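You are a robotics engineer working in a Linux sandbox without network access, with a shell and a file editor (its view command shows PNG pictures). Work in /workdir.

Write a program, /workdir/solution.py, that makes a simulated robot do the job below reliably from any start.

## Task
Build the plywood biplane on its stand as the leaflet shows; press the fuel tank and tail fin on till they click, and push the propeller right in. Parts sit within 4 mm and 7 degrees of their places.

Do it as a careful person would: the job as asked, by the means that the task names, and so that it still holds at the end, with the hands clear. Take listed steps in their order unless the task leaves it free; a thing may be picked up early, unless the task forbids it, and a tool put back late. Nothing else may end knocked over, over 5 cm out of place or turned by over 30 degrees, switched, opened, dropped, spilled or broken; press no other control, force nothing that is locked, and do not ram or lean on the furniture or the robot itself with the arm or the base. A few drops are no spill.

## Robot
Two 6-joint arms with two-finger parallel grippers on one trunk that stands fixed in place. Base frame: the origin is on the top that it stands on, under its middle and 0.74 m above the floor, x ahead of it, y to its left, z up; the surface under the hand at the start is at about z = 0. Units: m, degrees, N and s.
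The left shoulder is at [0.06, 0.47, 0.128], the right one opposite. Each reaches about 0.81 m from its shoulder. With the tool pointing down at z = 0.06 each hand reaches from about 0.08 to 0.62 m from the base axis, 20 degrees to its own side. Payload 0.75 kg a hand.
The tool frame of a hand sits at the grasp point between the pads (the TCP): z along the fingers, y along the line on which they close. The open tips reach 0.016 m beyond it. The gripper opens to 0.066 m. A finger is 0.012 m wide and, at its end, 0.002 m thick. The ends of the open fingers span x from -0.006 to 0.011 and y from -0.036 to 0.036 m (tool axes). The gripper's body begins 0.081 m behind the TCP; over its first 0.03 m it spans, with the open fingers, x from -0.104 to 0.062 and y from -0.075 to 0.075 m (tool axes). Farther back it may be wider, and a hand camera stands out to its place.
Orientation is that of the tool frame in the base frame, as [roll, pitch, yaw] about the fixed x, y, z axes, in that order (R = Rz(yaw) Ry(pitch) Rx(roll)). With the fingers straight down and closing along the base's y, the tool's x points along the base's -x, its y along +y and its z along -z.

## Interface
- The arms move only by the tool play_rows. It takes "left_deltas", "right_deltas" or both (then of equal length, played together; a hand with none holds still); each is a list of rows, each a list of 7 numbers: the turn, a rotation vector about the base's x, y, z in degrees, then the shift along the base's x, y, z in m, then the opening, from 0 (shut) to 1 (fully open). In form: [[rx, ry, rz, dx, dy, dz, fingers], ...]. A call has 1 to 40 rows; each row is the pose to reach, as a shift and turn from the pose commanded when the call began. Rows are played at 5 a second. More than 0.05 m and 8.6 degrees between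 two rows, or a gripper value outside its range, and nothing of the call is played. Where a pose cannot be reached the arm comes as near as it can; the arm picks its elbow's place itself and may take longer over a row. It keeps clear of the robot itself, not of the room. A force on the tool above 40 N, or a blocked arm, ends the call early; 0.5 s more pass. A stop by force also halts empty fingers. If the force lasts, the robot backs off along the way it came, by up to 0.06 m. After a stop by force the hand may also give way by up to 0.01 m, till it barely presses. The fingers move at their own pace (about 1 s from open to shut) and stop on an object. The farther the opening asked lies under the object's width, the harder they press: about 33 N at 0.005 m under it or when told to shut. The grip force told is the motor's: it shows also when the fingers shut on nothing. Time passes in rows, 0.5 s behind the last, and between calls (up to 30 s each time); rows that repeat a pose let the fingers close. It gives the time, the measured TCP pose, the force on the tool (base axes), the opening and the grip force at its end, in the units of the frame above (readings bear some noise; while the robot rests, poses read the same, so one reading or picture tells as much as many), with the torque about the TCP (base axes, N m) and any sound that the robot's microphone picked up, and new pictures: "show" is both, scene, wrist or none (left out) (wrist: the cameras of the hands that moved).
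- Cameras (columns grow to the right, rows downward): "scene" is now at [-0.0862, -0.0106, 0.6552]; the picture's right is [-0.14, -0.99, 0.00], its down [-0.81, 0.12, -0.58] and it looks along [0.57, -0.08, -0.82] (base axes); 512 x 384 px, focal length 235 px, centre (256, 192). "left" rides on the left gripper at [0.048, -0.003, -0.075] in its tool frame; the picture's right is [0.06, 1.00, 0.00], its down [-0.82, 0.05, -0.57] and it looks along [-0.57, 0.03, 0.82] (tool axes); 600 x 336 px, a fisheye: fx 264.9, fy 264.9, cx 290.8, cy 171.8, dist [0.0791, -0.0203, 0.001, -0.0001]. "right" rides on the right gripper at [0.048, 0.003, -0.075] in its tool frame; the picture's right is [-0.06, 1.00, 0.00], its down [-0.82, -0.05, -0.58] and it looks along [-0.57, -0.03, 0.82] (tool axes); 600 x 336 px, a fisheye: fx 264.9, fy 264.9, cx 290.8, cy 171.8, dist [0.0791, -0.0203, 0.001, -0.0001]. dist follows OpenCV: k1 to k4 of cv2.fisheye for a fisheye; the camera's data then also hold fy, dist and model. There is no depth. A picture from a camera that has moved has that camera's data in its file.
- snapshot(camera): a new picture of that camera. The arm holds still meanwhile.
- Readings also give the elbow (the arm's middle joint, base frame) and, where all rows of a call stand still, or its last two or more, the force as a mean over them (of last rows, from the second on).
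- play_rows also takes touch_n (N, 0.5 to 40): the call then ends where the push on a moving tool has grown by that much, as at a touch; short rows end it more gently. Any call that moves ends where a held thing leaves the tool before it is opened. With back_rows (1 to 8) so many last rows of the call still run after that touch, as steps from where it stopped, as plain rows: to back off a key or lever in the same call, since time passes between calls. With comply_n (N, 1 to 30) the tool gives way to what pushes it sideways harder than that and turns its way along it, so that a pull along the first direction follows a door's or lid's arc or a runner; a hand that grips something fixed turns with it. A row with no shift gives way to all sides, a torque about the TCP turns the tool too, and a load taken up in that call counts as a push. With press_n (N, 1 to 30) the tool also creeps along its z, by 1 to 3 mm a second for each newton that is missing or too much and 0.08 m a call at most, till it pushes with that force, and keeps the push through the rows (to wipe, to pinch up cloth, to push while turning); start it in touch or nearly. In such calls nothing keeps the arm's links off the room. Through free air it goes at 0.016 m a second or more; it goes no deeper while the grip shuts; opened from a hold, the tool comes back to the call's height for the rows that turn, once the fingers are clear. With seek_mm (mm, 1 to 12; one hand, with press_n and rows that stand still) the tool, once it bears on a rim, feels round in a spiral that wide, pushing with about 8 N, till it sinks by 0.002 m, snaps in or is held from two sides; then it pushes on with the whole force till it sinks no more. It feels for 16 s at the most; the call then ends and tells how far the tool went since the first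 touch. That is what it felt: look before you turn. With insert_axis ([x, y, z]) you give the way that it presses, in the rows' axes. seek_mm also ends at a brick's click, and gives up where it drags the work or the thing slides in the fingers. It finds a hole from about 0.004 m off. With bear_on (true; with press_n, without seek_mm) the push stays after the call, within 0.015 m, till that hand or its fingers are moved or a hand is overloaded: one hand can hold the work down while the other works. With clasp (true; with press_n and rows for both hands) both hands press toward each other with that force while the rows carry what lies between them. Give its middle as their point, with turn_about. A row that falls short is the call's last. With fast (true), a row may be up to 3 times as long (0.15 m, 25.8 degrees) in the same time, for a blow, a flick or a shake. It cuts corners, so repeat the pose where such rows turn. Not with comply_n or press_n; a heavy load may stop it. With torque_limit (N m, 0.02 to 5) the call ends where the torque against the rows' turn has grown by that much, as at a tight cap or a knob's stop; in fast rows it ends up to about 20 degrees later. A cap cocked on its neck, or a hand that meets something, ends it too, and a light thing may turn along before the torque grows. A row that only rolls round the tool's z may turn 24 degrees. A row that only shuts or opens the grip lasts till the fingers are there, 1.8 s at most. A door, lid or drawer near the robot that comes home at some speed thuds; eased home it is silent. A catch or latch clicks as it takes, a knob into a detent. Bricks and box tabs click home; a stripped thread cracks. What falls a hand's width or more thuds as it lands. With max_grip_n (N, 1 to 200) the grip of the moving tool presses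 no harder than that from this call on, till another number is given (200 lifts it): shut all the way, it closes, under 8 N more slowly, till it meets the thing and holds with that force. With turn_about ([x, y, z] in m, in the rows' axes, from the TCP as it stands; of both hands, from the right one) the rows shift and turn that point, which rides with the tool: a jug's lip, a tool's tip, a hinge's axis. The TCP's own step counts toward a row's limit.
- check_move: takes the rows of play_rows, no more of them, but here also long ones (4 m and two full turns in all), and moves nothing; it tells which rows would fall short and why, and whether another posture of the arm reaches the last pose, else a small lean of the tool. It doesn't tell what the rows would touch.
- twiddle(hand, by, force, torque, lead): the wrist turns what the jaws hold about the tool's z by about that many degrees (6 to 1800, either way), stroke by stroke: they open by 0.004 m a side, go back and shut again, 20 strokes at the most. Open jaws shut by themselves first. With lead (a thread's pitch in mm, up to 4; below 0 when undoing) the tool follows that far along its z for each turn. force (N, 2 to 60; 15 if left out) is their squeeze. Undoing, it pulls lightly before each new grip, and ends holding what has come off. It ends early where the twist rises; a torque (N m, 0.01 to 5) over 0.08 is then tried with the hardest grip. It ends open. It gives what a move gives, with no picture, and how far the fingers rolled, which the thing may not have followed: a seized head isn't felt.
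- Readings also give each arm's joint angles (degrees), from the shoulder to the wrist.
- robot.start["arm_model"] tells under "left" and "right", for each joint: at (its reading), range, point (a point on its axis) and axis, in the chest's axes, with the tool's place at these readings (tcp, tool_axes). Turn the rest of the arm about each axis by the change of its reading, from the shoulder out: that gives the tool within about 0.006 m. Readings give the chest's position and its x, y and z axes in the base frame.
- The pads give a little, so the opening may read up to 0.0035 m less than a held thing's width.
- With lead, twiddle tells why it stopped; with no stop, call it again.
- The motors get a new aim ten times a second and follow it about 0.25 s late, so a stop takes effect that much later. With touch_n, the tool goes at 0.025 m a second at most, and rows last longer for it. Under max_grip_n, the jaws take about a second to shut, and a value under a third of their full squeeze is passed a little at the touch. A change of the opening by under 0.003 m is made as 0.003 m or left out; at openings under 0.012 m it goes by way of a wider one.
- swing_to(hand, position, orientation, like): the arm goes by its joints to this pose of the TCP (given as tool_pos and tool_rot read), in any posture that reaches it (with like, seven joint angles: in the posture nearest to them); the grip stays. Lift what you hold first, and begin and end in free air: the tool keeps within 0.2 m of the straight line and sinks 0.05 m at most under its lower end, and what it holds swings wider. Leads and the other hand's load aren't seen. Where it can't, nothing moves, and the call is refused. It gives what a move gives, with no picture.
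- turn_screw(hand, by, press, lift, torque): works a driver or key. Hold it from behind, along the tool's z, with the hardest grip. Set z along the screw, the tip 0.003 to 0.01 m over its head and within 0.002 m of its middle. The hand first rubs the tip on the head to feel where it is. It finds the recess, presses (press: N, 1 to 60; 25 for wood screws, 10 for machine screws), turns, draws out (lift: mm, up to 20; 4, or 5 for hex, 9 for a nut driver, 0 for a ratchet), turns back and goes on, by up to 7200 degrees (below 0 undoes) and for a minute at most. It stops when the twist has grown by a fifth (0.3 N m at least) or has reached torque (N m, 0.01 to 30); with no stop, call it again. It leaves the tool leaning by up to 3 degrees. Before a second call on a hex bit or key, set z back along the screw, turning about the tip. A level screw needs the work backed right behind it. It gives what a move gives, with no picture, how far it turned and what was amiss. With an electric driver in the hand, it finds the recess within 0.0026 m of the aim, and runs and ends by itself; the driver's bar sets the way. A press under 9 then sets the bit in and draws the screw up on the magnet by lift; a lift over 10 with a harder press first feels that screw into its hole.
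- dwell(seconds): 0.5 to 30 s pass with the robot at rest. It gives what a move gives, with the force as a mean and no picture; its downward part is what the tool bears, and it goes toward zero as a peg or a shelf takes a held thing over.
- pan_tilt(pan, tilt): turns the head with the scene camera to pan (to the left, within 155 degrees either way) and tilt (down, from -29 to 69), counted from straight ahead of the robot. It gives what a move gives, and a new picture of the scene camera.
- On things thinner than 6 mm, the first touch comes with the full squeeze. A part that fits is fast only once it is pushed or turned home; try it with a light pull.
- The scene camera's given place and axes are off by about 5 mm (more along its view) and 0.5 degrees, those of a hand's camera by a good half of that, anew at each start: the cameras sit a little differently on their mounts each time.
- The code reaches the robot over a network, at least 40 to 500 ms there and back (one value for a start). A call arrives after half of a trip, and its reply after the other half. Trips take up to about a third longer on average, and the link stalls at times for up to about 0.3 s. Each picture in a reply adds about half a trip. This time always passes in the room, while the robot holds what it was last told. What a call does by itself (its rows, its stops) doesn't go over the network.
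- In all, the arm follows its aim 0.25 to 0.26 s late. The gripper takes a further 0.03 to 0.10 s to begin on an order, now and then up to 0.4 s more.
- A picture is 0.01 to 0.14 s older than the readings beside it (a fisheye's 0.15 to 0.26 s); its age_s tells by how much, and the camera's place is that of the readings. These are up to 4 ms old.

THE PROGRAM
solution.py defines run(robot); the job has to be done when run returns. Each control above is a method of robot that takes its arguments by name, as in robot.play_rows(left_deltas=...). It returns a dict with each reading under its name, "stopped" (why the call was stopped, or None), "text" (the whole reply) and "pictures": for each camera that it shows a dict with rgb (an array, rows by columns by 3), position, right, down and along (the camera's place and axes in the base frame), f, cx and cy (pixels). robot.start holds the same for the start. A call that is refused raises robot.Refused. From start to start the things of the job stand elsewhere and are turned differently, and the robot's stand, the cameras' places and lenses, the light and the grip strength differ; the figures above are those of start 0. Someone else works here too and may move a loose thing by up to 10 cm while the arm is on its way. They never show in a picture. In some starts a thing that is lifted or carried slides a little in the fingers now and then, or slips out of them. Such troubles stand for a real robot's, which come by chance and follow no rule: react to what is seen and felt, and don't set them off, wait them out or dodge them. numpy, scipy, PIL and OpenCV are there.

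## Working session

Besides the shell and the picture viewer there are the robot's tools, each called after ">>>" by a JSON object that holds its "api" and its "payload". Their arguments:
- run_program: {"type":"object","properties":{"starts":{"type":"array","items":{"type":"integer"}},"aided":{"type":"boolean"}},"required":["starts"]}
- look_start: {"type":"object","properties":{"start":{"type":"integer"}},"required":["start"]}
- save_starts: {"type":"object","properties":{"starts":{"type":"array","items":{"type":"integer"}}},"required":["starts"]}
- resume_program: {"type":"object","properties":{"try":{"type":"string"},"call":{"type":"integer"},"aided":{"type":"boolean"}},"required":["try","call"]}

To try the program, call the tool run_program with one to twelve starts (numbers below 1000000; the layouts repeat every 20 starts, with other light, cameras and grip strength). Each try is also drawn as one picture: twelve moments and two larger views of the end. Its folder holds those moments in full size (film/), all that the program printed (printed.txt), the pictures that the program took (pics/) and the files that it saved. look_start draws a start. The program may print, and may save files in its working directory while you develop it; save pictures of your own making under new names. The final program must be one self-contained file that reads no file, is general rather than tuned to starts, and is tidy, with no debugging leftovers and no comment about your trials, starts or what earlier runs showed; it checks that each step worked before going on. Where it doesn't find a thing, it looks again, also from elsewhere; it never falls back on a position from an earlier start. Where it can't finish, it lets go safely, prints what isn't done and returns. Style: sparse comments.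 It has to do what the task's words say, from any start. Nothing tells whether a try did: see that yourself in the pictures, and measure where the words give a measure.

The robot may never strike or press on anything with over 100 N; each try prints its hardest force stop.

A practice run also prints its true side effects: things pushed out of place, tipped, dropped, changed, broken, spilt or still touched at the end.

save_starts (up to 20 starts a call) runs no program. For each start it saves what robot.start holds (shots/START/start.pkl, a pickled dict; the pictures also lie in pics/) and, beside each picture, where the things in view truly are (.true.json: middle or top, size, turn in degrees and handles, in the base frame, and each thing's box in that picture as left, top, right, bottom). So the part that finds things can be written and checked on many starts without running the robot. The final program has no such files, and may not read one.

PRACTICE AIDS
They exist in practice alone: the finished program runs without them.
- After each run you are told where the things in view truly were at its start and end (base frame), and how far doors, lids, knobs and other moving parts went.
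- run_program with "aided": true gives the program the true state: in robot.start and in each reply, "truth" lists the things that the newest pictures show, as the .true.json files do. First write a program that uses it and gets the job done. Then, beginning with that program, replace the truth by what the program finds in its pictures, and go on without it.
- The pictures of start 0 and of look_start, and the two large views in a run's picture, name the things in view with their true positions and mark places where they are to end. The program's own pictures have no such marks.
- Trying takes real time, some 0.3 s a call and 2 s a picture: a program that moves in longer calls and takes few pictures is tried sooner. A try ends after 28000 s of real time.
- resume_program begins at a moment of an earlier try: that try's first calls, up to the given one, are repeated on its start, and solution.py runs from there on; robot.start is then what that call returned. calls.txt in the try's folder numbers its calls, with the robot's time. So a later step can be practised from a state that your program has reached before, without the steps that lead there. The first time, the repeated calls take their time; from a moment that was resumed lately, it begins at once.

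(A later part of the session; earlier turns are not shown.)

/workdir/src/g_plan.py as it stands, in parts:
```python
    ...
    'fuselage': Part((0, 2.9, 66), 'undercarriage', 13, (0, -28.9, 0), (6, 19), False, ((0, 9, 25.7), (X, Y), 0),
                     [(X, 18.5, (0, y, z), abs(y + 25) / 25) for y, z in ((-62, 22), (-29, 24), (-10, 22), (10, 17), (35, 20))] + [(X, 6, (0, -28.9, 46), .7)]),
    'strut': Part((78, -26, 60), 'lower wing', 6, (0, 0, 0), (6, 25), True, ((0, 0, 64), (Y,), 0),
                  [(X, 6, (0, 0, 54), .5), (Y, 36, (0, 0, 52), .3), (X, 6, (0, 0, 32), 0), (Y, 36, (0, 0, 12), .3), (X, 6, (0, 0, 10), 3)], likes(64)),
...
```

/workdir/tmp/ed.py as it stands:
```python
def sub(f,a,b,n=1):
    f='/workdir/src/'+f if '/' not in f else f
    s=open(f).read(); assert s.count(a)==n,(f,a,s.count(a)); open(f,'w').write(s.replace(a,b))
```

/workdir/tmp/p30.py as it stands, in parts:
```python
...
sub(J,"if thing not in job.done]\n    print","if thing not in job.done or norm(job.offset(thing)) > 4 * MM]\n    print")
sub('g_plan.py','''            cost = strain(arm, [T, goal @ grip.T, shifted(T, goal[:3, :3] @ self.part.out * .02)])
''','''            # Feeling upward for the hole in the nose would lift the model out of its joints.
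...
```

```bash
cd /workdir; cat src/i_job.py
```

```text
from h_find import *
# ---------------------------------------------------------------- the job

LOOSENESS = spread(np.array([.2, .2, .3]), np.array([.5, 1.1, .6]))


class Fitting:
    """Joins a held part to its bearer: one corner of the joint goes in first and feels for the walls.

    A stage is the corner's place (x, y and height in mm from the joint's entry), the tilt and the push (N).
    """

    def __init__(self, job, arm, thing, corner):
        self.job, self.rig, self.arm, self.thing, self.part, self.corner = job, job.rig, arm, thing, PARTS[thing.name], corner
        self.axes, self.tip = self.part.mouth[:3, :3], apply(self.part.mouth, np.r_[corner * self.part.size / 2, 0])
        self.inward, self.depth = corner * (1 if self.part.male else -1), self.part.depth / MM
        self.stage, self.entered, self.fixed = np.r_[self.place(), 0, 0, 0, 0], False, None
        # The stand slides under a firm push from the front, and the lower wing dips under a strut.
        self.firmness = .35 if thing is job.propeller else 1
        self.lean, self.dip = (1.25 if corner[0] * thing.place[0, 3] > 0 else .8, 1.5) if thing in job.struts else (1, 0)

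    def tool(self, stage):
        goal = self.job.goal(self.thing, self.entered) if self.fixed is None else self.job.stand.pose() @ self.fixed
        shift = self.axes @ (stage[:3] * MM + self.part.depth * Z)
        return goal @ pose(p=shift) @ tilted(self.part, self.corner, stage[3] * self.lean) @ inv(self.thing.T)

    def place(self):
        return ((apply(inv(self.job.goal(self.thing)) @ self.thing.pose(), self.tip) - self.tip) @ self.axes - self.part.depth * Z) / MM

    def go(self, place, tilt, push=(0, 0, 0), rows=8, tail=4):
        stage = np.r_[place, tilt, push]
        stages = np.linspace(self.stage, stage, rows + 1)[1:]
        pushes = self.firmness * stages[:, 4:] @ (self.job.goal(self.thing)[:3, :3] @ self.axes).T
        self.rig.follow(self.arm, [self.tool(s) for s in stages], apply(self.thing.T, self.tip), pushes, tail)
        self.stage = stage

    def push(self, force, rows=8, tail=4):
        self.go([0, 0, -self.depth], 0, -force * Z, rows, tail)

    def look(self, touched=True):
        bearer = self.job.bearer(self.thing)
        self.job.watch(self.arm, self.thing, touched, bearer)
        fits = [t.fit for t in [self.job.stand] + self.job.done if t.fit]
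        if not bearer.seen and sum((fit.support - .5) * fit.count for fit in fits) <= 0:
            raise Trouble('the %s is not where it should be' % bearer.name)
        return self.place()

    def hover(self):
        rig, arm, aside = self.rig, self.arm, -2.6 * self.inward
        self.stage = np.r_[aside, 14, 1, 0, 0, 0]
        if norm(self.place()) > 40:
            rig.travel(arm, self.tool(self.stage + [0, 0, 20, 0, 0, 0, 0]))
            self.look(False)
        rig.glide(arm, self.tool(self.stage), tail=4)
        self.look(False)
        self.stage[2] = 4
        for _ in range(3):
            rig.settle(arm, self.tool(self.stage), MM, apply(self.thing.T, self.tip), 1)
            if abs(self.look(False)[:2] - aside).max() < 1.3:
                break

    def enter(self):
        self.hover()
        if self.dip:
            self.fixed = inv(self.job.stand.pose()) @ self.job.goal(self.thing)
        self.go(np.r_[self.stage[:2], -.5 - self.dip], 1, -2 * Z)
        beyond, (likely, sure) = np.full(2, .6), (2, 2) if self.thing is self.job.propeller else (2.3, 3.4)
        for rows in (12, 6, 6, 6):
            self.go(np.r_[beyond * self.inward, -1 - self.dip], 1, np.r_[.2 * self.inward, -2], rows)
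            place = self.look()
            short = -place[:2] * self.inward
            if -place[2] > (likely if short.max() < .7 else sure) or short.min() < -2:
                break
            beyond += np.clip(short + .8, 0, 2)
        self.stage[:3], self.fixed = place, None
        return -place[2] > likely - .1

    def slide(self):
        x, y, z = self.stage[:3]
        self.go([x / 2, y / 2, z - .5], 0, np.r_[.1 * self.inward, -2], rows=10)
        height = self.look()[2] + self.depth
        self.entered = True
        if self.thing is self.job.upper_wing and height < self.depth - 1:
            # Lifted clear, the struts stand upright again.
            self.go([0, 0, 10 - self.depth], 0, rows=5, tail=8)
            self.look()
            self.go([0, 0, 5 - self.depth], 0, -Z, rows=6, tail=6)
            return self.look()[2] + self.depth < 9
        for force in (2.5,) if self.dip else (2.5, 4, 6):
            if height < (3.3 if self.thing.name in SNAPPING else 1) or height > self.depth - 1:
                break
            self.stage[2] = height - self.depth
            self.push(force, 6 + int(height), 6)
            height = self.look()[2] + self.depth
        return height < min(4, self.depth / 2)

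    def withdraw(self):
        """Draws the part out; if its bearer comes along, puts both back."""
        self.go([0, 0, 10], 0, rows=10 - int(self.place()[2]) // 2)
        if self.look()[2] > 0:
            return True
        self.entered = True
        self.push(2.5, 20, 6)
        return False

    def finish(self):
        job, thing = self.job, self.thing
        if thing.name in SNAPPING and self.place()[2] + self.depth < 5:
            for force in (11, 17, 24):
                if not job.clicked(thing):
                    self.push(force)
            self.push(1)
        if thing is job.propeller:
            self.push(2.5)
        else:
            self.rig.glide(self.arm, self.arm.pose(), tail=6)
        job.leave(thing)
        job.release(self.arm)
        job.watch(self.arm, thing, True, job.bearer(thing))


class Job(Finder):
    def __init__(self, robot):
        super().__init__(Rig(robot))
        self.stand, self.done, self.tried, self.attempt = self.furniture['stand'], [], [], 0
        _, self.lower_wing, self.fuselage, *self.struts, self.upper_wing, self.tank, _, self.fin, self.propeller = self.parts
        self.stand.place = pose()
        for thing in self.parts:
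            thing.place, thing.clicks, thing.stuck = PARTS[thing.name].place.copy(), np.inf, False
        self.struts[1].place[0, 3] *= -1

    def bearer(self, thing):
        return next(t for t in [self.stand] + self.parts if t.name == PARTS[thing.name].on)

    def goal(self, thing, upright=False):
        """Where a part belongs: on its bearer as that stands, or as it would stand if nothing tilted it."""
        bearer = self.lower_wing if upright and thing is self.upper_wing else self.bearer(thing)
        T = bearer.pose()
        if upright and bearer is not self.stand:
            mouth = PARTS[bearer.name].mouth
            G = self.goal(bearer, True) @ mouth
            T = G @ pose(rz(rotvec((inv(G) @ T @ mouth)[:3, :3])[2])) @ inv(mouth)
        return T @ inv(bearer.place) @ thing.place

    def foresee(self, thing):
        """A planner for the time when the parts before this one are in their places."""
        k, S = self.parts.index(thing), self.stand.pose()
        obstacles = self.world.bodies(*self.parts[:k + 1], *self.rig.arms) + [(p.shape, S @ p.place) for p in self.parts[:k]]
        return Planner(self.rig, thing, S @ thing.place, obstacles)

    def misfit(self, thing):
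        """How far a part's joint is aside, short of home and turned; the propeller's spin is told apart."""
        mouth = PARTS[thing.name].mouth
        d = between(pose(), inv(self.goal(thing) @ mouth) @ thing.pose() @ mouth)
        return norm(d[:2]), d[2], norm(d[3:5] if thing is self.propeller else d[3:]), abs(d[5])

    def joined(self, thing):
        aside, short, turned, _ = self.misfit(thing)
        return aside < 4 * MM and -4 * MM < short < PARTS[thing.name].depth - MM and turned < 12 * DEG

    def home(self, thing, tolerance, angle=5 * DEG):
        return thing.seen and self.joined(thing) and self.misfit(thing)[1] < tolerance and self.misfit(thing)[2] < angle

    def clicked(self, thing):
        return thing.name in SNAPPING and self.rig.clicks > thing.clicks

    def shaken(self):
        self.stand.loosen(spread(np.array([1, 1, .01]), np.array([.02, .02, .5])))
        for thing in self.done:
            thing.relax(inv(thing.parent.place) @ thing.place, LOOSENESS, .7)

    def watch(self, arm, thing, touched=False, *others):
        """Looks at a part in the hand, or about to be, and at the model."""
        if touched:
            self.shaken()
        if thing is arm.held:
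            if arm.empty():
                raise Trouble('the %s has slipped out' % thing.name)
            thing.loosen(spread(.3, .6) if touched else spread(.1, .2), arm.pose() @ pose(p=PAD))
        self.rig.look(arm, thing, self.stand, *others)
        if not thing.seen:
            raise Trouble('the %s is not where it should be' % thing.name)

    # ------------------------------------------------------------ handling

    def reach(self, arm, thing, grip, where):
        """Puts the open fingers round a part; where() gives its pose as each look corrects it."""
        rig = self.rig
        self.tried.append((arm, grip))
        if thing.parent not in rig.arms:
            rig.park(rig.other(arm))
        rig.fingers(arm, grip.opening)
        rig.travel(arm, backed(where() @ grip.T, .05))
        self.watch(arm, thing)
        rig.glide(arm, backed(where() @ grip.T, .024), tail=4)
        self.watch(arm, thing)
        rig.settle(arm, where() @ grip.T if thing.parent else grounded(thing.name, where(), grip, 0), 1.2 * MM, tries=2)

    def take(self, arm, thing, grip):
        self.reach(arm, thing, grip, thing.pose)
        self.rig.fingers(arm, 0)
        if abs(arm.width + 1.5 * MM - grip.width) > (3.5 + grip.askew / 4) * MM:
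            thing.found = thing.parent is not None or self.attempt % 2 == 0
            raise Trouble('the fingers did not close on the %s' % thing.name)
        thing.attach(arm)
        thing.loosen(*thing.doubt())
        thing.loosen(spread(1.5, 2 + X * grip.askew * .6), arm.pose() @ pose(p=PAD))
        arm.held, arm.grip, thing.stuck = thing, grip, False
        self.world.constrain(about(-apply(thing.pose() @ grip.T, PAD))[:3].T.dot(arm.pose()[:3, 1])[None] @ (thing.jacobian() - arm.jacobian()),
                             -apply(thing.T @ grip.T, PAD)[1:2], np.eye(1) * (.4 * MM) ** 2)

    def choose(self, thing, to_fit=True):
        """The arm and grip to pick a part up with. One that lies in a corner is dragged out first."""
        for tight in (False, False, True):
            planner = Planner(self.rig, thing, self.goal(thing))
            picks = planner.picks(tight, self.tried)
            if picks:
                plan = to_fit and planner.plan(picks)[1]
                return plan[0][:2] if plan else picks[0][1:]
            if not tight and thing.parent is None:
                self.drag(thing)
        raise Trouble('no way to pick the %s up' % thing.name)

    def drag(self, thing):
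        """Pinches a loose part anyhow and slides it to where there is more room round it, if there is such a place."""
        rig, T, centre, planner = self.rig, thing.pose(), thing.centre(), Planner(self.rig, thing, self.goal(thing))
        others = planner.obstacles + FIXTURES

        def room(way, limit, bodies=others + GUARDS):
            return gap([(thing.shape, shifted(T, way))], bodies, limit)

        def cramp(way):
            return .15 * norm(way) - min(3 * room(way, .04), room(way + .06 * Z, .1), room(way + .12 * Z, .1))

        ways = [0 * Z] + [rz(angle * DEG) @ X * length for angle in range(0, 360, 20) for length in (.02, .05, .08)]
        pinches = planner.pinches()
        for way in itertools.takewhile(np.any, sorted(ways, key=cramp)):
            if min(room(w, .004, others) for w in np.linspace(0, way, 10)) < room(0 * Z, .004, others) - .5 * MM:
                continue
            for arm, grip in pinches:
                path = [shifted(T @ grip.T, w + 2 * MM * Z) for w in np.linspace(0, way, 6)]
                if strain(arm, path) < np.inf and planner.cramp(arm, path, grip.opening, MM) < np.inf:
                    self.reach(arm, thing, grip, thing.pose)
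                    rig.fingers(arm, 0)
                    thing.found = False
                    rig.glide(arm, shifted(arm.pose(), way + 2 * MM * Z))
                    self.release(arm)
                    return self.search_at(thing, centre + way, []) or self.search(thing)

    def pick(self, thing, to_fit=True):
        arm, grip = self.choose(thing, to_fit)
        self.take(arm, thing, grip)
        self.retreat(arm)
        self.watch(arm, thing)

    def release(self, arm):
        arm.held = None
        self.rig.fingers(arm, arm.width + 13 * MM)
        self.rig.glide(arm, backed(arm.pose(), .04))

    def retreat(self, arm):
        """Draws a hand, with what it holds, back from what is near."""
        rig, thing = self.rig, arm.held
        if thing:
            way = self.goal(thing)[:3, :3] @ PARTS[thing.name].out if self.joined(thing) else Z
            return rig.glide(arm, shifted(arm.pose(), .04 * way))
        if arm.opening == 0 and arm.width > 2 * MM:
            rig.fingers(arm, arm.width + 13 * MM)
        if rig.room(arm, arm.q + arm.bias, self.world.bodies(arm), .02) < .015:
            rig.glide(arm, backed(arm.pose(), .04))

    def leave(self, thing):
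        """Notes that a part is left on its joint, down which it may slide."""
        short, part = self.misfit(thing)[1], PARTS[thing.name]
        thing.attach(self.bearer(thing))
        thing.T = shifted(thing.T, -max(short, 0) / 2 * part.out * part.out[2] - min(short, 0) * part.out)
        thing.loosen(spread(.4 + Z * (1 + abs(short) / MM / 2), 1.5 + Z * 5 * (thing is self.propeller)), thing.pose() @ part.mouth)

    def put_down(self, arm):
        """Lays a held part on a free spot of the table, turned so that it can be fitted from there."""
        rig, thing, options = self.rig, arm.held, []
        others, R, planner = self.world.bodies(arm, thing), thing.pose()[:3, :3], self.foresee(thing)
        shunned = np.array([apply(self.stand.pose(), self.upper_wing.place[:3, 3]), *SHOULDER.values()])[:, :2]

        def effort(T):
            crowding = 40 * np.maximum([.18, .24, .24] - norm(shunned - apply(T, thing.shape.mid)[:2], axis=1), 0).sum()
            return strain(arm, [T @ inv(thing.T)]) + 2 * (T @ inv(thing.T))[2, 2] + crowding + 2 * norm(between(thing.pose(), T)[:3])

        def free(T, margin):
            return (effort(T) < np.inf and gap([(thing.shape, T)], others + FIXTURES, margin) >= margin
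                    and rig.room(arm, ik(arm.side, T @ inv(thing.T)), others, .002, arm.width + .013) > 0)

        def prospect(T):
            planner.start = T
            return min(planner.plan(planner.picks(False))[0], 20)

        for margin in (.04, .015):
            for up, yaw in itertools.product([*rests(thing.name), R[2]], range(0, 360, 30)) if not options else ():
                level = rz(yaw * DEG) @ upright(R @ up) @ R
                heights = thing.shape.corners @ level[2]
                risk = 100 * np.ptp(heights) + 20 * (np.ptp(heights) > .04 or all(up @ rest < .99 for rest in rests(thing.name)))
                spots = [pose(level, (x, y, 2 * MM - heights.min())) for x in np.arange(.12, .46, .055) for y in np.arange(-.33, .34, .055)]
                options += [(effort(T) + risk, T) for T in itertools.islice((T for T in sorted(spots, key=effort) if free(T, margin)), 1)]
        if not options:
            raise Trouble('no place to lay the %s down' % thing.name)
        T = min(sorted(options, key=lambda o: o[0])[:10], key=lambda o: o[0] + prospect(o[1]))[1] @ inv(thing.T)
        rig.travel(arm, shifted(T, .03 * Z))
        rig.glide(arm, T, tail=6)
        thing.attach(None)
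        thing.loosen(spread(3, 5))
        self.release(arm)

    def move_aside(self, thing):
        if thing.parent not in self.rig.arms:
            self.locate(thing)
            self.pick(thing, False)
        self.put_down(thing.parent)
        self.locate(thing)

    def make_room(self):
        """Moves loose parts aside that the growing model would put out of reach."""
        for thing in self.parts[len(self.done) + 1:]:
            near = thing.found and thing.parent is None and norm(thing.centre() - self.stand.centre()) < .25
            if near and not self.foresee(thing).picks(False):
                self.venture(self.move_aside, thing)

    def fetch(self, thing):
        """Gets a part into the hand that can fit it."""
        rig = self.rig
        for _ in range(5):
            if thing.parent not in rig.arms:
                self.pick(thing)
            giver = thing.parent
            plan = Planner(rig, thing, self.goal(thing)).plan([(0, giver, Grip(inv(thing.T), giver.grip.width, giver.grip.cost))])[1]
            if not plan:
                self.move_aside(thing)
            elif len(plan) == 1:
                return giver
            else:
                arm, grip, meeting = plan[1]
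                rig.travel(giver, meeting @ inv(thing.T))
                self.watch(giver, thing)
                self.take(arm, thing, grip)
                rig.glide(giver, giver.pose(), tail=6)
                self.release(giver)
                rig.park(giver)
                self.watch(arm, thing)
        raise Trouble('no grip to fit the %s with' % thing.name)

    # ------------------------------------------------------------ building

    def seat(self, arm, thing):
        planner = Planner(self.rig, thing, self.goal(thing))
        alike = planner.best_seating(arm, Grip(inv(thing.T), arm.grip.width, 0))[1]
        thing.attach(arm, inv(alike))
        corners = planner.corners(arm, Grip(inv(thing.T), arm.grip.width, 0), self.goal(thing))
        for _, corner in (corners * 5)[:5]:
            fitting = Fitting(self, arm, thing, corner)
            if fitting.enter() and fitting.slide() or not fitting.withdraw():
                return fitting.finish()
        raise Trouble('the %s does not go on' % thing.name)

    def poking(self, point, axes, width):
        """An arm, and a pose in which its fingertips, open along one of the axes, can press down on a point."""
        options, obstacles = [], self.world.bodies(*self.rig.arms)
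        for arm, axis, sign, lean in itertools.product(self.rig.arms, axes, (1, -1), range(-45, 46, 15)):
            approach = turn(axis * lean * DEG) @ -Z
            R = np.c_[np.cross(axis * sign, approach), axis * sign, approach]
            tip = np.array([4 - 4.9 * np.sign(round(R[2, 0], 2)), 0, 16]) * MM
            T = pose(R, point - R @ tip)
            options.append((strain(arm, [T, shifted(T, .03 * Z)]) + abs(lean) / 15, arm, T, tip))
        for cost, arm, T, tip in sorted(options, key=lambda o: o[0]):
            if cost < np.inf and all(self.rig.room(arm, ik(arm.side, shifted(T, up * Z)), obstacles, .004, width) > .002 for up in (.004, .03)):
                return arm, T, tip
        return None, None, None

    def approach(self, arm, thing, target, tip, width):
        """Brings the fingertips to rest just above their target on a part."""
        rig = self.rig
        rig.park(rig.other(arm))
        rig.travel(arm, target(.03))
        self.watch(arm, thing, True)
        rig.fingers(arm, width)
        rig.glide(arm, target(.008), tail=4)
        rig.look(arm, thing)
        rig.settle(arm, target(.003), MM, tip, 2)

    def press(self, thing, forces):
        """Presses a part down with the fingertips, harder each time, till it clicks."""
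        rig, (point, axes, width) = self.rig, PARTS[thing.name].spot
        point, width = np.array(point) * MM, width * MM
        arm, T, tip = self.poking(apply(thing.pose(), point), [self.stand.pose()[:3, :3] @ axis for axis in axes], width)

        def target(height=0.):
            return shifted(T, apply(thing.pose(), point) - apply(T, tip) + height * Z)

        if not arm:
            raise Trouble('no way to press on the %s' % thing.name)
        self.approach(arm, thing, target, tip, width)
        for before, force in zip([0, *forces], forces):
            rig.follow(arm, [target()] * 8, tip, np.outer(np.linspace(before, force, 8), -Z), 4)
            if self.clicked(thing):
                break
        rig.follow(arm, [target()] * 8, tip, np.outer(np.linspace(force, 0, 8), -Z), 0)
        rig.glide(arm, target(.03))
        self.shaken()
        self.leave(thing)
        self.inspect(thing, self.bearer(thing))

    def bed_down(self, thing):
        if not self.home(thing, 1.5 * MM):
            self.inspect(thing, self.bearer(thing))
        if thing.seen and self.joined(thing) and not self.home(thing, 1.5 * MM):
            self.press(thing, (6,))
        return self.home(thing, 2.3 * MM)

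    def snap_on(self, thing):
        for forces in ((12, 19, 26), (22, 27)):
            if not self.clicked(thing) and thing.seen and self.joined(thing):
                self.press(thing, forces)
        return self.clicked(thing) or self.home(thing, MM)

    def push_in(self, thing):
        """Grips the propeller again where it sits till it is level and right in."""
        for tries_left in (2, 1, 0):
            self.inspect(thing, self.fuselage, side=-self.stand.pose()[:3, 1])
            if not (tries_left and thing.seen and self.joined(thing)) or self.home(thing, 1.2 * MM) and self.misfit(thing)[3] < 5 * DEG:
                return self.home(thing, 2.3 * MM, 7 * DEG)
            arm, grip = self.choose(thing)
            self.take(arm, thing, grip)
            self.watch(arm, thing, True, self.fuselage)
            fitting = Fitting(self, arm, thing, CORNERS[0])
            self.rig.glide(arm, fitting.tool(fitting.stage), speed=.008)
            fitting.push(2.5)
            fitting.look()
            fitting.finish()

    def fit(self, thing):
        if thing.parent in self.rig.arms:
            self.regain(thing)
        if not self.clicked(thing):
            if thing.parent not in self.rig.arms:
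                self.locate(thing)
            if thing.parent is not self.bearer(thing) or thing.stuck or not self.joined(thing):
                self.seat(self.fetch(thing), thing)
        if not (self.snap_on if thing.name in SNAPPING else self.push_in if thing is self.propeller else self.bed_down)(thing):
            thing.stuck = True
            raise Trouble('the %s is not home' % thing.name)
        thing.relax(inv(thing.parent.place) @ thing.place, LOOSENESS, .5)
        self.done.append(thing)

    def level(self, fuselage):
        """Presses the fuselage down if a strut has tipped the wing under it."""
        if abs((inv(self.stand.pose()) @ self.lower_wing.pose())[2, 0]) > np.sin(2.5 * DEG):
            self.press(fuselage, (6,))

    def offset(self, thing):
        """How far the middle of a part is from its place, in the stand's axes."""
        return apply(inv(self.stand.pose()) @ thing.pose(), thing.shape.mid) - apply(thing.place, thing.shape.mid)

    def centre_tail(self):
        """Nearly shuts the fingers round the fin's place."""
        picks = [p for p in Planner(self.rig, self.fin, self.goal(self.fin)).picks(False, self.tried) if p[2].width < 7 * MM]
        for _, arm, grip in picks[:1]:
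            self.reach(arm, self.fin, grip, lambda: self.stand.pose() @ self.fin.place)
            self.rig.fingers(arm, grip.width + 1.2 * MM)
            self.release(arm)

    def reseat(self):
        """Lifts the model by its tank till the struts stand free, and lowers it squarely."""
        rig, tank = self.rig, self.tank
        arm, grip = self.choose(tank, False)
        self.reach(arm, tank, grip, tank.pose)
        rig.fingers(arm, 0)
        T = self.stand.pose() @ tank.place @ inv(tank.pose()) @ arm.pose()
        rig.glide(arm, shifted(T, 8.5 * MM * Z), speed=.005, tail=10)
        rig.follow(arm, [shifted(T, h * MM * Z) for h in np.linspace(8, 0, 20)], pushes=np.outer(np.geomspace(.3, 3, 20), -Z))
        rig.glide(arm, arm.pose(), tail=6)
        self.release(arm)
        for thing in self.done:
            thing.relax(inv(thing.parent.place) @ thing.place, 2 * LOOSENESS, .3)

    def true_up(self, fuselage):
        """Sets the model square on its stand where the play of the joints has added up."""
        for tries_left in (5, 4, 3, 2, 1, 0):
            self.shaken()
            fuselage.loosen(spread(.5, 1))
            visited = []
            for _ in range(2):
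                self.inspect(self.stand, fuselage, self.upper_wing, distance=.26, visited=visited)
            if tries_left and max(norm(self.offset(self.tank)), *(abs(self.offset(t)[2]) for t in self.done)) > 2 * MM:
                self.reseat()
            elif tries_left and abs(self.offset(self.fin)[0]) > 2.2 * MM:
                self.centre_tail()
            else:
                break

    def audit(self, thing):
        """Strikes a fitted part off the list if no look finds it in its place."""
        visited = []
        while not (self.home(thing, 3 * MM, 7 * DEG) and thing.fit.support > .6):
            if len(visited) == 3:
                return self.done.remove(thing)
            self.inspect(thing, self.bearer(thing), visited=visited)

    def build(self):
        for _ in range(2 * len(self.parts)):
            thing = next((t for t in self.parts if t not in self.done), None)
            if thing is None:
                break
            if thing in self.struts and self.upper_wing in self.done:
                self.done.remove(self.upper_wing)
                self.persist(self.move_aside, self.upper_wing)
            if thing in (self.lower_wing, self.upper_wing):
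                self.make_room()
            thing.clicks = self.rig.clicks
            self.persist(self.fit, thing)
            if thing in self.struts:
                self.venture(self.level, self.fuselage)
            if thing in (*self.struts, self.upper_wing):
                for strut in [t for t in self.struts if t in self.done]:
                    self.persist(self.audit, strut)
        if len(self.done) == len(self.parts):
            self.venture(self.true_up, self.fuselage)
        for thing in self.done[::-1]:
            self.persist(self.audit, thing)

    # ------------------------------------------------------------ mishaps

    def persist(self, action, thing, attempts=10):
        self.tried = []
        for self.attempt in range(attempts):
            try:
                if self.attempt:
                    self.recover(thing)
                return action(thing)
            except (Trouble, self.rig.robot.Refused, np.linalg.LinAlgError) as trouble:
                print(trouble)
        raise Trouble('giving up on the %s' % thing.name)

    def venture(self, action, thing):
        """Tries a step that the job may do without."""
        try:
            self.persist(action, thing, 4)
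        except Trouble:
            self.persist(self.let_go, thing)

    def recover(self, thing):
        """Finds out what the hands still hold, and gets them clear."""
        rig = self.rig
        rig.call('dwell', seconds=1)
        holders = [arm for arm in rig.arms if arm.held and not arm.empty() and not self.clicked(thing)]
        for arm in rig.arms:
            arm.held = thing if arm in holders and (arm is thing.parent or thing.parent not in holders) else None
            if arm.held and arm is not thing.parent:
                thing.attach(arm)
        if thing.parent in rig.arms and not holders:
            if self.joined(thing) or self.clicked(thing):
                self.leave(thing)
            else:
                thing.attach(None)
                thing.found = False
        for arm in sorted(rig.arms, key=lambda arm: arm.held is not None):
            if arm.held is None or rig.room(arm, arm.q + arm.bias, self.world.bodies(arm, thing), .03, load=(thing.shape, thing.T)) < .03:
                self.retreat(arm)
        if holders:
            self.look_over()

    def regain(self, thing):
        """Sees how a part lies in the hand; if that fails, or after several mishaps, lays it down."""
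        arm = thing.parent
        thing.loosen(*thing.doubt())
        self.rig.look(arm, thing)
        if self.attempt % 3 == 0 or not thing.seen:
            self.put_down(arm)

    def let_go(self, thing):
        if not self.attempt:
            self.recover(thing)
        if thing.parent in self.rig.arms:
            self.put_down(thing.parent)

    def wind_up(self):
        """Lays down what is still held and takes the hands away."""
        for thing in self.parts:
            if thing.parent in self.rig.arms:
                with contextlib.suppress(Trouble):
                    self.persist(self.let_go, thing, 3)
        with contextlib.suppress(Trouble):
            self.persist(lambda _: self.clear_view(), self.propeller, 3)


def run(robot):
    job = Job(robot)
    try:
        job.persist(lambda _: job.survey(), job.parts[0], 3)
        job.build()
    except Trouble as trouble:
        print(trouble)
    job.wind_up()
    missing = [thing.name for thing in job.parts if thing not in job.done or norm(job.offset(thing)) > 4 * MM]
    print('Not done: ' + ', '.join(missing) if missing else 'The biplane is built.')
```

```bash
cd /workdir; cat tmp/t29.py; ps aux | grep python | head; cat /tmp/b.txt 2>/dev/null | tail -30
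```

```text
# drops: can each part be picked up and fitted from wherever it may land?
import sys,os,glob,pickle; sys.path[:0]=['/workdir/src','/workdir/tmp']
from dev import *
from i_job import *
rng=np.random.default_rng(int(sys.argv[1])); runs=['031_start%d'%s for s in (44,45,46,47,52,54,57,58,59)]
for k in map(int,sys.argv[2].split(',')):
    name=STEPS[k]
    for up in rests(name):
        out=''; t0=time.time()
        for run in runs[:int(sys.argv[3])]:
            job=pickle.load(open('/workdir/runs/%s/state_%d.pkl'%(run,k),'rb'))[1]
            for t in job.world.things: t.shape=SHAPES.get(t.name)
            th=job.parts[k]; th.parent=None; others=job.world.bodies(th,*job.rig.arms)+FIXTURES
            while 1:
                R=rz(rng.uniform(0,7))@upright(up); p=rng.uniform([.1,-.35,0],[.45,.35,0]); T=pose(R,p-R@th.shape.mid); T[2,3]-=apply(T,th.shape.corners)[:,2].min()
                hs=cast(others,p+.3*Z,-Z[None])[0][0]; h=.3-hs
                if h>.022: continue
                T[2,3]+=h+.0003
                if gap([(th.shape,T)],others,.001)>.0001: break
            th.T=T; P=Planner(job.rig,th,job.goal(th)); picks=P.picks(False)
            if not picks: out+=' tight' if P.picks(True) else ' pinch' if P.pinches() else ' NONE'; out+=str((p[:2]*100).round().astype(int).tolist()).replace(' ',''); continue
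            c,plan=P.plan(picks); out+=' relay' if not plan else ' %d:%.0f'%(len(plan),c)
        print(name,up.round(1),out,'t%.0f'%(time.time()-t0),flush=True)
agent     8654  0.0  0.0   7696  3232 ?        S    04:03   0:00 timeout 560 python3 tmp/t29.py 0 3,7,1,5,6 9
agent     8729  0.0  0.0   4320  2672 ?        S    04:06   0:00 grep python
fin [ 1.  -0.  -0.2]  2:5 1:5 2:7 2:5 1:5 tight[33,13] t3
fin [-1.   0.  -0.2]  1:6 2:5 relay 1:6 1:5 1:5 t1
fin [ 0.  -1.   0.1]  2:7 2:5 1:3 NONE[27,2] 2:6 2:11 t8
fin [ 0.   0.9 -0.5]  2:5 2:6 2:8 2:7 1:6 2:6 t5
fin [0. 0. 1.]  1:2 1:2 1:1 1:1 1:0 1:1 t1
propeller [-0.1  0.8  0.6]  2:7 1:3 pinch[25,-1] 1:3 tight[16,27] 2:10 t7
propeller [-0.1  0.8 -0.6]  tight[13,34] 1:5 1:5 2:7 1:4 2:8 t5
propeller [-0.  1.  0.]  2:7 relay 2:6 pinch[38,-1] tight[39,-8] pinch[37,-1] t9
propeller [-0.1 -0.   1. ]  2:6 1:2 1:1 1:2 1:6 1:1 t2
propeller [-0.1 -0.  -1. ]  1:4 2:6 1:4 1:4 1:3 1:3 t5
propeller [ 0. -1.  0.]  2:6 1:9 2:5 2:6 2:10 2:5 t7
undercarriage [ 0.  -1.   0.2]  relay pinch[17,31] 1:1 pinch[45,-16] 1:5 1:2 t2
undercarriage [0.  1.  0.2]  1:4 1:2 1:1 relay pinch[31,-22] 1:2 t2
undercarriage [ 0.6 -0.  -0.8]  2:5 2:5 2:5 2:5 2:5 2:5 t16
undercarriage [-0.6 -0.  -0.8]  2:4 2:5 2:5 2:4 2:5 2:4 t9
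undercarriage [-0. -0.  1.]  1:0 1:0 1:0 1:0 1:0 1:0 t2
undercarriage [ 0.  0. -1.]  2:5 2:5 2:5 2:5 2:5 2:5 t20
undercarriage [ 1.  -0.  -0.2]  1:5 2:4 2:5 1:3 1:3 1:2 t2
undercarriage [-1.  -0.  -0.2]  1:5 1:3 1:6 2:4 1:3 1:2 t2
fuselage [-1.  0.  0.]  pinch[15,34] pinch[17,-14] pinch[10,-27] pinch[10,30] pinch[13,-8] pinch[11,-9] t3
fuselage [ 1. -0. -0.]  pinch[40,-4] pinch[11,-22] pinch[41,3] pinch[11,11] pinch[40,2] pinch[20,2] t3
fuselage [0. 0. 1.]  1:1 1:1 1:0 1:0 1:1 1:2 t2
fuselage [-0.  -0.3 -1. ]  2:5 2:5 2:5 2:5 2:5 2:5 t17
fuselage [-0.   0.7 -0.7]  2:5 2:5 1:5 2:5 1:7 2:5 t8
fuselage [-0.  1. -0.]  2:4 2:5 1:3 2:5 1:2 2:5 t3
fuselage [-0. -1.  0.]  1:2 2:5 1:2 2:5 1:3 1:2 t3
```

```bash
cd /workdir/tmp; export OMP_NUM_THREADS=1; python3 - <<'E'
from ed import sub
sub('g_plan.py',"""(10, 17), (35, 20))] + [(X, 6, (0, -28.9, 46), .7)]),""","""(10, 17), (35, 20))]
                     + [(X, 6, (0, -28.9, 46), .7), (Y, 20, (0, -28.9, 60), 6), (Z, 34.7, (0, -60, 17.3), 12)]),""",1)
E
cd ..; timeout 500 python3 tmp/t29.py 1 2 7; cat /tmp/a.txt | tail -8
```

```text
fuselage [-1.  0.  0.]  2:6 2:5 2:5 2:5 2:5 2:5 2:5 t8
fuselage [ 1. -0. -0.]  2:5 2:5 2:5 2:5 2:5 tight[24,20] tight[36,7] t7
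fuselage [0. 0. 1.]  1:1 1:0 1:1 1:1 1:0 1:7 1:1 t4
fuselage [-0.  -0.3 -1. ]  2:5 2:5 2:5 2:5 2:5 2:6 2:5 t19
fuselage [-0.   0.7 -0.7]  2:5 2:5 2:5 2:5 2:5 2:5 2:5 t14
fuselage [-0.  1. -0.]  2:5 1:5 2:5 1:3 1:3 2:4 1:4 t4
fuselage [-0. -1.  0.]  2:5 1:3 1:2 1:2 1:3 1:3 1:2 t4
tailplane [-0. -1.  0.]  2:8 2:12 2:7 2:7 2:7 2:8 NONE[34,4] 2:16 tight[45,-5] t10
tailplane [ 0.  1. -0.]  2:7 2:6 2:6 2:6 1:8 2:6 2:6 2:7 2:6 t8
tailplane [0.5 0.9 0. ]  1:6 2:7 2:15 2:6 2:6 2:6 2:6 1:10 2:6 t7
tailplane [-0.5  0.9 -0. ]  2:6 1:8 2:6 2:6 2:6 1:7 2:6 2:6 1:6 t7
lower wing [0. 0. 1.]  1:1 1:1 1:1 1:2 1:2 1:2 1:1 1:1 1:1 t11
lower wing [ 0.  0. -1.]  1:4 1:3 1:3 1:3 1:3 1:4 1:3 1:4 1:3 t13
lower wing [-0. -1.  0.]  2:6 2:5 2:6 2:5 2:6 2:6 2:5 2:6 2:5 t76
lower wing [ 0.  1. -0.]  2:5 2:5 2:5 2:6 2:6 2:7 2:5 2:6 2:5 t79
```

```bash
cd /workdir; cat src/h_find.py
```

```text
from g_plan import *
# ---------------------------------------------------------------- finding things

STEPS = ['undercarriage', 'lower wing', 'fuselage', 'strut', 'strut', 'upper wing', 'tank', 'tailplane', 'fin', 'propeller']
HEAD_POSES = [(0, 55), (12, 62), (-25, 50), (25, 50)]
SIGHT = unit(np.array([-.36, 0, .93]))
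ANY_WAY = [unit(np.array(v, float)) for v in itertools.product((-1, 0, 1), repeat=3) if any(v)]


def holder(name, x, y, z, yaw=0):
    return name, pose(rz(yaw * DEG), np.array([x, y, z]) * MM)


HOLDERS = {'wing board': [holder('upper wing', 0, 68, 25), holder('lower wing', 0, -5, 25), holder('tailplane', -72, -76, 25)],
           'fuselage board': [holder('strut', 16.5, -46, 4), holder('strut', 54.5, -46, 4), holder('propeller', 90.5, -30, 33, 90),
                              holder('fuselage', -15.4, 52, 16, -90), holder('undercarriage', -66, -48, 4)]}


def upright(up):
    return rx(np.pi) if up @ Z < -.99 else turn(unit(np.cross(up, Z)) * np.arccos(min(up @ Z, 1)))


@functools.cache
def rests(name):
    """The ways up, in its own axes, in which a part can lie on a level top."""
    shape = SHAPES[name]
    points = np.random.default_rng(0).uniform(shape.lo, shape.hi, (4000, 3))
    middle = points[np.min([piece.distance(points) for piece in shape.pieces], 0) < 0].mean(0)
    hull, found = ConvexHull(shape.corners), []
    normals, heights = hull.equations[:, :3], -hull.equations @ np.r_[middle, 1]
    for k in np.argsort(heights):
        rise = heights - heights[k] * (normals @ normals[k])
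        if rise.min() > -1e-5 and (rise > .012 * MM)[normals @ normals[k] < .9999].all() and all(-normals[k] @ up < .9 for up in found):
            found.append(-normals[k])
    return found


class Search:
    """Where a picture differs from what is known, and how a missing thing would explain that."""

    def __init__(self, picture, world):
        self.picture, self.world, self.cargo = picture, world, []
        self.cost = np.minimum(picture.table[Picture.index(picture.image)], 7).astype(np.float32)
        self.update()

    def laden(self, name, T):
        return [(SHAPES[name], T)] + [(shape, T @ B) for shape, B in self.cargo]

    def update(self):
        self.view, self.known = self.picture.camera.pose(), self.world.bodies() + FEET
        (w, h), eye = self.picture.size, self.view[:3, 3]
        uv = np.stack(np.meshgrid(np.arange(1., w + 1, 3), np.arange(1., h + 1, 3)), -1)
        rays = self.picture.rays(uv).reshape(-1, 3) @ self.view[:3, :3].T
        far, body, _, material, _ = cast(self.known, eye, rays)
        self.ground = (eye + rays * far[:, None]).reshape(*uv.shape[:2], 3)
        valid = ((self.ground[..., :2] > self.world.mat[0]) & (self.ground[..., :2] < self.world.mat[1])).all(-1) & self.picture.within(uv, 0)
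        low = np.array([s.hi[2] < .1 and s not in (*FINGERS, PALM) for s, _ in self.known] + [True])[body]
        valid &= (norm(self.ground, axis=-1) > .06) & (low & (far < (1.2 if self.picture.lens is None else .42))).reshape(valid.shape)

        def full(mask):
            return np.kron(mask.reshape(valid.shape).astype(np.uint8), np.ones((3, 3), np.uint8))[:h, :w]

        usual = np.full((h, w), 7, np.float32)
        for m in np.unique(material):
            usual = np.where(cv2.dilate(full(material == m), np.ones((5, 5))), np.minimum(usual, self.cost[..., m]), usual)
        self.evidence = usual[..., None] - self.cost - .7
        # On a grey board a white thing shows by its edges alone.
        light, size = np.log(self.picture.image.mean(2) + 8), 5 if self.picture.lens is None else 15
        board = cv2.erode(full(material == GREY), np.ones((5 + size // 3,) * 2))
        busy = (abs(cv2.GaussianBlur(light, (0, 0), .8) - cv2.GaussianBlur(light, (0, 0), 1.8)) > .014) * board
        busy = cv2.morphologyEx(busy, cv2.MORPH_CLOSE, cv2.getStructuringElement(cv2.MORPH_ELLIPSE, (size, size)))
        bright = light > cv2.GaussianBlur(light * board, (0, 0), 3 * size) / (cv2.GaussianBlur(board * 1., (0, 0), 3 * size) + 1e-6) + .13
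        self.evidence[..., WHITE] = np.where(board, cv2.erode(busy, np.ones((2, 2))) * (2.7 + 3 * bright) - 1, self.evidence[..., WHITE])
        self.evidence *= full(valid)[..., None]

    def blobs(self, shape):
        main = [m for m in shape.materials if MATERIALS[m] not in ('dark', 'edge')]
        worth = (self.evidence[..., shape.materials].max(-1) > 1.5).astype(np.uint8)
        count, labels, boxes, middles = cv2.connectedComponentsWithStats(cv2.morphologyEx(worth, cv2.MORPH_CLOSE, np.ones((3, 3))))
        strength = np.maximum(self.evidence[..., main].max(-1).ravel() - 1.5, 0)
        total, mass = np.bincount(labels.ravel(), strength > 0, count), np.bincount(labels.ravel(), strength, count)
        found = []
        for k in np.argsort(-mass[1:])[:12] + 1:
            u, v = middles[k].astype(int) // 3
            point = self.ground[v, u]
            share = total[k] * (norm(point - self.view[:3, 3]) / self.picture.f) ** 2 / shape.area
            if share > .03 and point[0] < .55 and point[2] < .15:
                found.append((abs(np.log(share / .5)) - np.log(mass[k] / total[k]), point, boxes[k, :4]))
        return [f[1:] for f in sorted(found, key=lambda f: f[0])[:4]]

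    def guesses(self, name, point, box, ups):
        """Slides the thing's silhouettes over one blob."""
        shape, eye, half = SHAPES[name], self.view[:3, 3], 14 if name in PARTS else 22
        ahead = unit(point - eye)
        right = unit(np.cross(ahead, self.view[:3, 1]))
        axes = np.array([right, np.cross(ahead, right), ahead])
        pitch = shape.radius / half / (norm(point - eye) - .02)
        reach = half + int(min(max(box[2:]) / 2 / self.picture.f / pitch, 50)) + 3

        def fan(n):
            d = np.stack([*np.meshgrid(*[np.arange(-n, n + 1) * pitch] * 2), np.ones((2 * n + 1,) * 2)], -1) @ axes
            return d / norm(d, axis=-1, keepdims=True)

        wide, narrow = fan(reach), fan(half).reshape(-1, 3)
        uv = self.picture.project(wide @ self.view[:3, :3]).astype(np.float32)
        blur = max(pitch * self.picture.f * .4, .3)
        maps = {m: cv2.remap(cv2.GaussianBlur(self.evidence[..., m], (0, 0), blur), uv[..., 0], uv[..., 1], cv2.INTER_LINEAR)
                for s, _ in self.laden(name, pose()) for m in s.materials}
        found = []
        for up in ups:
            for yaw in np.arange(0, 360, 20 if shape.radius < .04 else 10):
                R = rz(yaw * DEG) @ upright(up)
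                height = shape.mid @ R[2] + (point[2] - (shape.corners @ R[2]).min() if name in PARTS else 0)

                def placed(d):
                    return pose(R, eye + d * (height - eye[2]) / min(d[2], -.05) - R @ shape.mid)

                _, body, _, material, _ = cast(self.laden(name, placed(ahead)), eye, narrow, floor=False)
                material = np.where(body >= 0, material, -1).reshape(2 * half + 1, -1)
                score = sum(cv2.matchTemplate(maps[m], (material == m).astype(np.float32), cv2.TM_CCORR) for m in maps)
                v, u = np.unravel_index(score.argmax(), score.shape)
                found.append((score[v, u] * (pitch * self.picture.f) ** 2, placed(wide[v + half, u + half])))
        return found

    def agreement(self, name, T, rays=3000):
        """The evidence under the thing's silhouette, in all and on average, and how much of it is in view."""
        own = self.laden(name, T)
        uv = self.picture.project(apply(inv(self.view) @ T, SHAPES[name].skin))
        lo, hi = np.maximum(uv.min(0), 0), np.minimum(uv.max(0), self.picture.size - 1)
        step = max(1, np.sqrt(np.prod(np.maximum(hi - lo, 0)) / rays))
        grid = np.stack(np.meshgrid(np.arange(lo[0], hi[0], step), np.arange(lo[1], hi[1], step)), -1).reshape(-1, 2).round()
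        _, body, _, material, _ = cast(own + self.known, self.view[:3, 3], self.picture.rays(grid) @ self.view[:3, :3].T)
        mine = (body >= 0) & (body < len(own))
        u, v = grid[mine].astype(int).T
        evidence = self.evidence[v, u, material[mine]].sum()
        return evidence * step ** 2, evidence / max(len(u), 1), self.picture.within(uv, 0).mean()

    def candidates(self, name, ups, hunches=()):
        shape, tried, results = SHAPES[name], [], []
        guesses = [g for point, box in self.blobs(shape) for g in self.guesses(name, point, box, ups)]
        guesses = sorted(guesses + [(self.agreement(name, T, 500)[0] * 1.3, T) for T in hunches], key=lambda g: -g[0])
        for score, T in guesses[:150]:
            corners = np.vstack([apply(B, s.corners) for s, B in self.laden(name, T)])
            if score <= max(.4 * guesses[0][0], 0) or len(tried) >= (10 if max([0] + [r[0] for r in results]) > .8 else 30):
                break
            if any(norm(corners[::2, None] - other, axis=2).min(1).max() < min(.3 * shape.radius, .025) for other in tried):
                continue
            tried.append(corners)
            free = np.array([1, 1, 1] if name in PARTS else [.02, .02, 1])
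            for k in (1, .4):
                centre = apply(T, shape.mid)
                cov = spread(free[::-1].clip(None, 1)[[0, 0, 2]] * shape.radius * 70 * k, free * min(.3 / shape.radius + 2, 13) * k)
                ray = unit(centre - self.view[:3, 3])
                cov[:3, :3] += np.outer(ray, ray) * (.012 * k * free[0]) ** 2
                fit = Fit(self.picture, self.laden(name, T), self.known, centre, cov)
                T = nudged(pose(p=centre), fit.motion) @ pose(p=-centre) @ T
                if fit.support < .25:
                    break
            results.append((fit.support, *self.agreement(name, T), T, fit))
        return results


class Finder:
    """Keeps track of the things of the job."""

    def __init__(self, rig):
        self.rig, self.world = rig, rig.world
        self.furniture = {name: self.missing(name) for name in ('stand', 'wing board', 'fuselage board', 'leaflet')}
        self.parts = [self.missing(name) for name in STEPS]
        self.find_furniture(Picture(rig.robot.start['pictures']['scene'], rig.head))

    def missing(self, name):
        thing = Thing(self.world, name, pose(), spread(1, 1))
        thing.found = False
        return thing

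    def identify(self, thing, search, ups, hunches=(), least=.55):
        """Takes the best fitting of the search's candidates for the thing, if one is good enough."""
        search.cargo = [(p.shape, inv(thing.pose()) @ p.pose()) for p in self.parts if p.found and p.on(thing)]
        if not thing.T[:3, 3].any():
            search.cargo = [(SHAPES[name], T) for name, T in HOLDERS.get(thing.name, [])[:3]]
        found = [c for c in search.candidates(thing.name, ups, hunches)
                 if c[0] > least and c[2] > .3 and c[3] > .6 and -.015 < apply(c[4], thing.shape.corners)[:, 2].min() < .15]
        if not found:
            return False
        *_, T, fit = max(found, key=lambda c: c[0] ** 2 * c[1])
        thing.reset(T, spread(30, 20) if thing in self.parts else spread(np.array([30, 30, .1]), np.array([.1, .1, 10])))
        thing.found = thing.seen = True
        G = self.world.relation(thing, search.picture.camera, thing.centre())
        self.world.constrain(G, np.zeros(6), np.linalg.inv(fit.information / 4 + np.linalg.inv(spread(15, 10))))
        search.update()
        return True

    def fill(self, board):
        """Supposes that the parts which are still missing are in the board's holders."""
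        supposed = []
        for name, T in HOLDERS.get(board.name, []):
            thing = next((p for p in self.parts if p.name == name and not p.found), None)
            if thing and gap([(thing.shape, board.pose() @ T)], [b for p in self.parts for b in p.bodies()], MM) >= MM:
                thing.reset(T, spread(np.array([1, 1, .4]), np.array([.5, .5, .8])), board)
                thing.found = True
                supposed.append(thing)
        return supposed

    def find_furniture(self, picture):
        lost = [t for t in self.furniture.values() if not t.seen and (t.name != 'leaflet' or not t.found)]
        before = [(t.found, t.T) for t in lost]
        for thing in lost:
            thing.found = False
        search = Search(picture, self.world) if lost else None
        for thing, (found, T) in zip(lost, before):
            if thing.name == 'leaflet':
                self.identify(thing, search, [], [pose(rz(a * DEG), (x, y, 0)) for x in np.arange(.47, .67, .03)
                                                  for y in np.arange(-.24, .25, .04) for a in (-105, -90, -75)])
            elif self.identify(thing, search, [Z], [T] * found):
                if not found and self.fill(thing):
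                    search.update()
            else:
                thing.found = found

    def survey(self):
        rig = self.rig
        for arm in rig.arms:
            if not arm.looks:
                rig.calibrate(arm)
        for pan, tilt in HEAD_POSES:
            self.clear_view()
            self.find_furniture(rig.look_round(pan, tilt))
            if all(t.found for t in self.furniture.values()):
                break
        # The wall on the left leaves a margin beside the boards.
        rig.wall = max([rig.wall] + [apply(T, s.corners)[:, 1].max() + .13 for name in HOLDERS for s, T in self.furniture[name].bodies()])
        self.world.mat[:, 1] = rig.wall - 1.2, rig.wall - .02
        for name in ('fuselage board', 'wing board', 'stand'):
            board = self.furniture[name]
            if not board.found:
                raise Trouble('the %s is not to be seen' % name)
            held = [p for p in self.parts if p.parent is board]
            self.inspect(board, *held, distance=.25)
            if not board.seen:
                self.look_over()
                self.inspect(board, *held, distance=.25)
            for part in held:
                part.found = part.seen
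        for part in self.parts:
            if not part.found:
                self.search(part)

    def clear_view(self):
        for arm in self.rig.arms:
            self.rig.park(arm)

    def viewpoint(self, points, distance, arms, visited, thing, side):
        """An arm, and a pose from which its camera has a good view of the points."""
        rig, options, centre = self.rig, [], points.mean(0)
        for arm in arms:
            eye = arm.camera.T[:3, 3]
            for yaw, lean in itertools.product(range(0, 360, 15), (0, 15, 30, 45)):
                R = rz(yaw * DEG) @ DOWN @ ry(-lean * DEG)
                T = pose(R, centre - R @ (eye + SIGHT * distance))
                cost = strain(arm, [T]) * .7 + abs(lean - 15) / 40 + norm(ik(arm.side, T) - arm.q) * .3 + 4 * (R @ SIGHT) @ side
                options.append((cost + sum(3 * np.exp(-(norm(apply(T, eye) - v) / distance * 1.5) ** 2) for v in visited), arm, T))
        best, others = (np.inf, None, None), self.world.bodies(thing, *rig.arms)
        for cost, arm, T in sorted(options, key=lambda o: o[0]):
            if cost >= best[0]:
                break
            eye = apply(T, arm.camera.T[:3, 3])
            far = norm(points - eye, axis=1)
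            cost += 4 * (cast(others, eye, (points - eye) / far[:, None])[0] < far - 3 * MM).mean()
            if cost < best[0] and rig.room(arm, ik(arm.side, T), others + (thing.bodies() if thing else []), .021, WIDEST) > .02:
                best = cost, arm, T
        if best[1] is None and distance > .26:
            raise Trouble('no place to look from')
        return best[1:] if best[1] else self.viewpoint(points, distance + .04, arms, visited, thing, side)

    def go_and_see(self, points, distance, visited, thing=None, side=0 * Z):
        rig = self.rig
        arm, T = self.viewpoint(points, distance, [a for a in rig.arms if not a.held], visited, thing, side)
        rig.park(rig.other(arm))
        rig.travel(arm, T)
        rig.fingers(arm, WIDEST)
        visited.append(arm.camera.pose()[:3, 3])
        return arm

    def inspect(self, thing, *others, distance=.17, visited=None, side=0 * Z):
        """Looks closely at a thing where it is thought to be, if possible from the given side."""
        arm = self.go_and_see(apply(thing.pose(), thing.shape.skin[::5]), distance, [] if visited is None else visited, thing, side)
        return self.rig.look(arm, thing, *others)

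    def rest(self, thing):
        """A loose part touches what is under it."""
        points = apply(thing.pose(), thing.shape.corners)
        under = [b for t in self.furniture.values() for b in t.bodies()]
        height = np.min([points[:, 2]] + [s.pieces[0].distance(apply(inv(T), points)) for s, T in under], 0)
        if abs(height.min()) < 8 * MM:
            G = about(-points[height.argmin()])[2:3] @ thing.jacobian()
            self.world.constrain(G, -height.min(keepdims=True), np.eye(1) * (.7 * MM) ** 2)
            up = max((thing.pose()[:3, :3] @ up for up in rests(thing.name)), key=lambda up: up[2])
            if up[2] > np.cos(10 * DEG) and gap(thing.bodies(), self.world.bodies(thing), 3 * MM) > 2 * MM:
                self.world.constrain(thing.jacobian()[3:5], np.cross(up, Z)[:2], np.eye(2) * (.7 * DEG) ** 2)

    def recognise(self, thing, picture, visited):
        """Searches a close picture for a part, and confirms it from another side."""
        search = Search(picture, self.world)
        if not (self.identify(thing, search, rests(thing.name), least=.7) or self.identify(thing, search, ANY_WAY, least=.5)):
            return False
        self.rest(thing)
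        for _ in range(3):
            picture = self.inspect(thing, distance=.11 + thing.shape.radius, visited=visited)
            if thing.seen and thing.fit.support > .65:
                self.rest(thing)
                return True
            thing.found = False
            if not self.identify(thing, Search(picture, self.world), rests(thing.name) + ANY_WAY, [thing.pose()], .5):
                break
        thing.found = False
        return False

    def look_over(self):
        self.clear_view()
        for pan, tilt in HEAD_POSES:
            self.find_furniture(self.rig.look_round(pan, tilt))
            if all(t.seen for t in self.furniture.values() if t.name != 'leaflet'):
                break

    def locate(self, thing):
        """Looks for a part where it was, then there again if what it lay on has been moved, then all over."""
        for _ in range(thing.found * (1 + (thing.parent is not None))):
            self.inspect(thing)
            if thing.seen:
                return
            if thing.parent is not None:
                self.look_over()
        self.search(thing)

    def search(self, thing):
        """Finds a part: where the head sees something of its colour, or else by going over the table."""
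        last, visited = thing.centre() if thing.T[:3, 3].any() else self.furniture['wing board'].centre(), []
        thing.found = False
        for pan, tilt in HEAD_POSES[:2]:
            self.clear_view()
            picture = self.rig.look_round(pan, tilt)
            self.find_furniture(picture)
            for point, _ in Search(picture, self.world).blobs(thing.shape)[:3]:
                if self.search_at(thing, point, visited):
                    return
        for point in sorted(np.array(list(itertools.product((.12, .27, .42), np.arange(-.52, .5, .165), [0]))), key=lambda p: norm(p - last)):
            if self.search_at(thing, point, visited):
                return
        raise Trouble('the %s is not to be found' % thing.name)

    def search_at(self, thing, point, visited):
        try:
            arm = self.go_and_see(np.array([point + .01 * Z]), .21, visited)
            return self.recognise(thing, self.rig.look(arm), visited)
        except Trouble:
            thing.found = False
            return False
```

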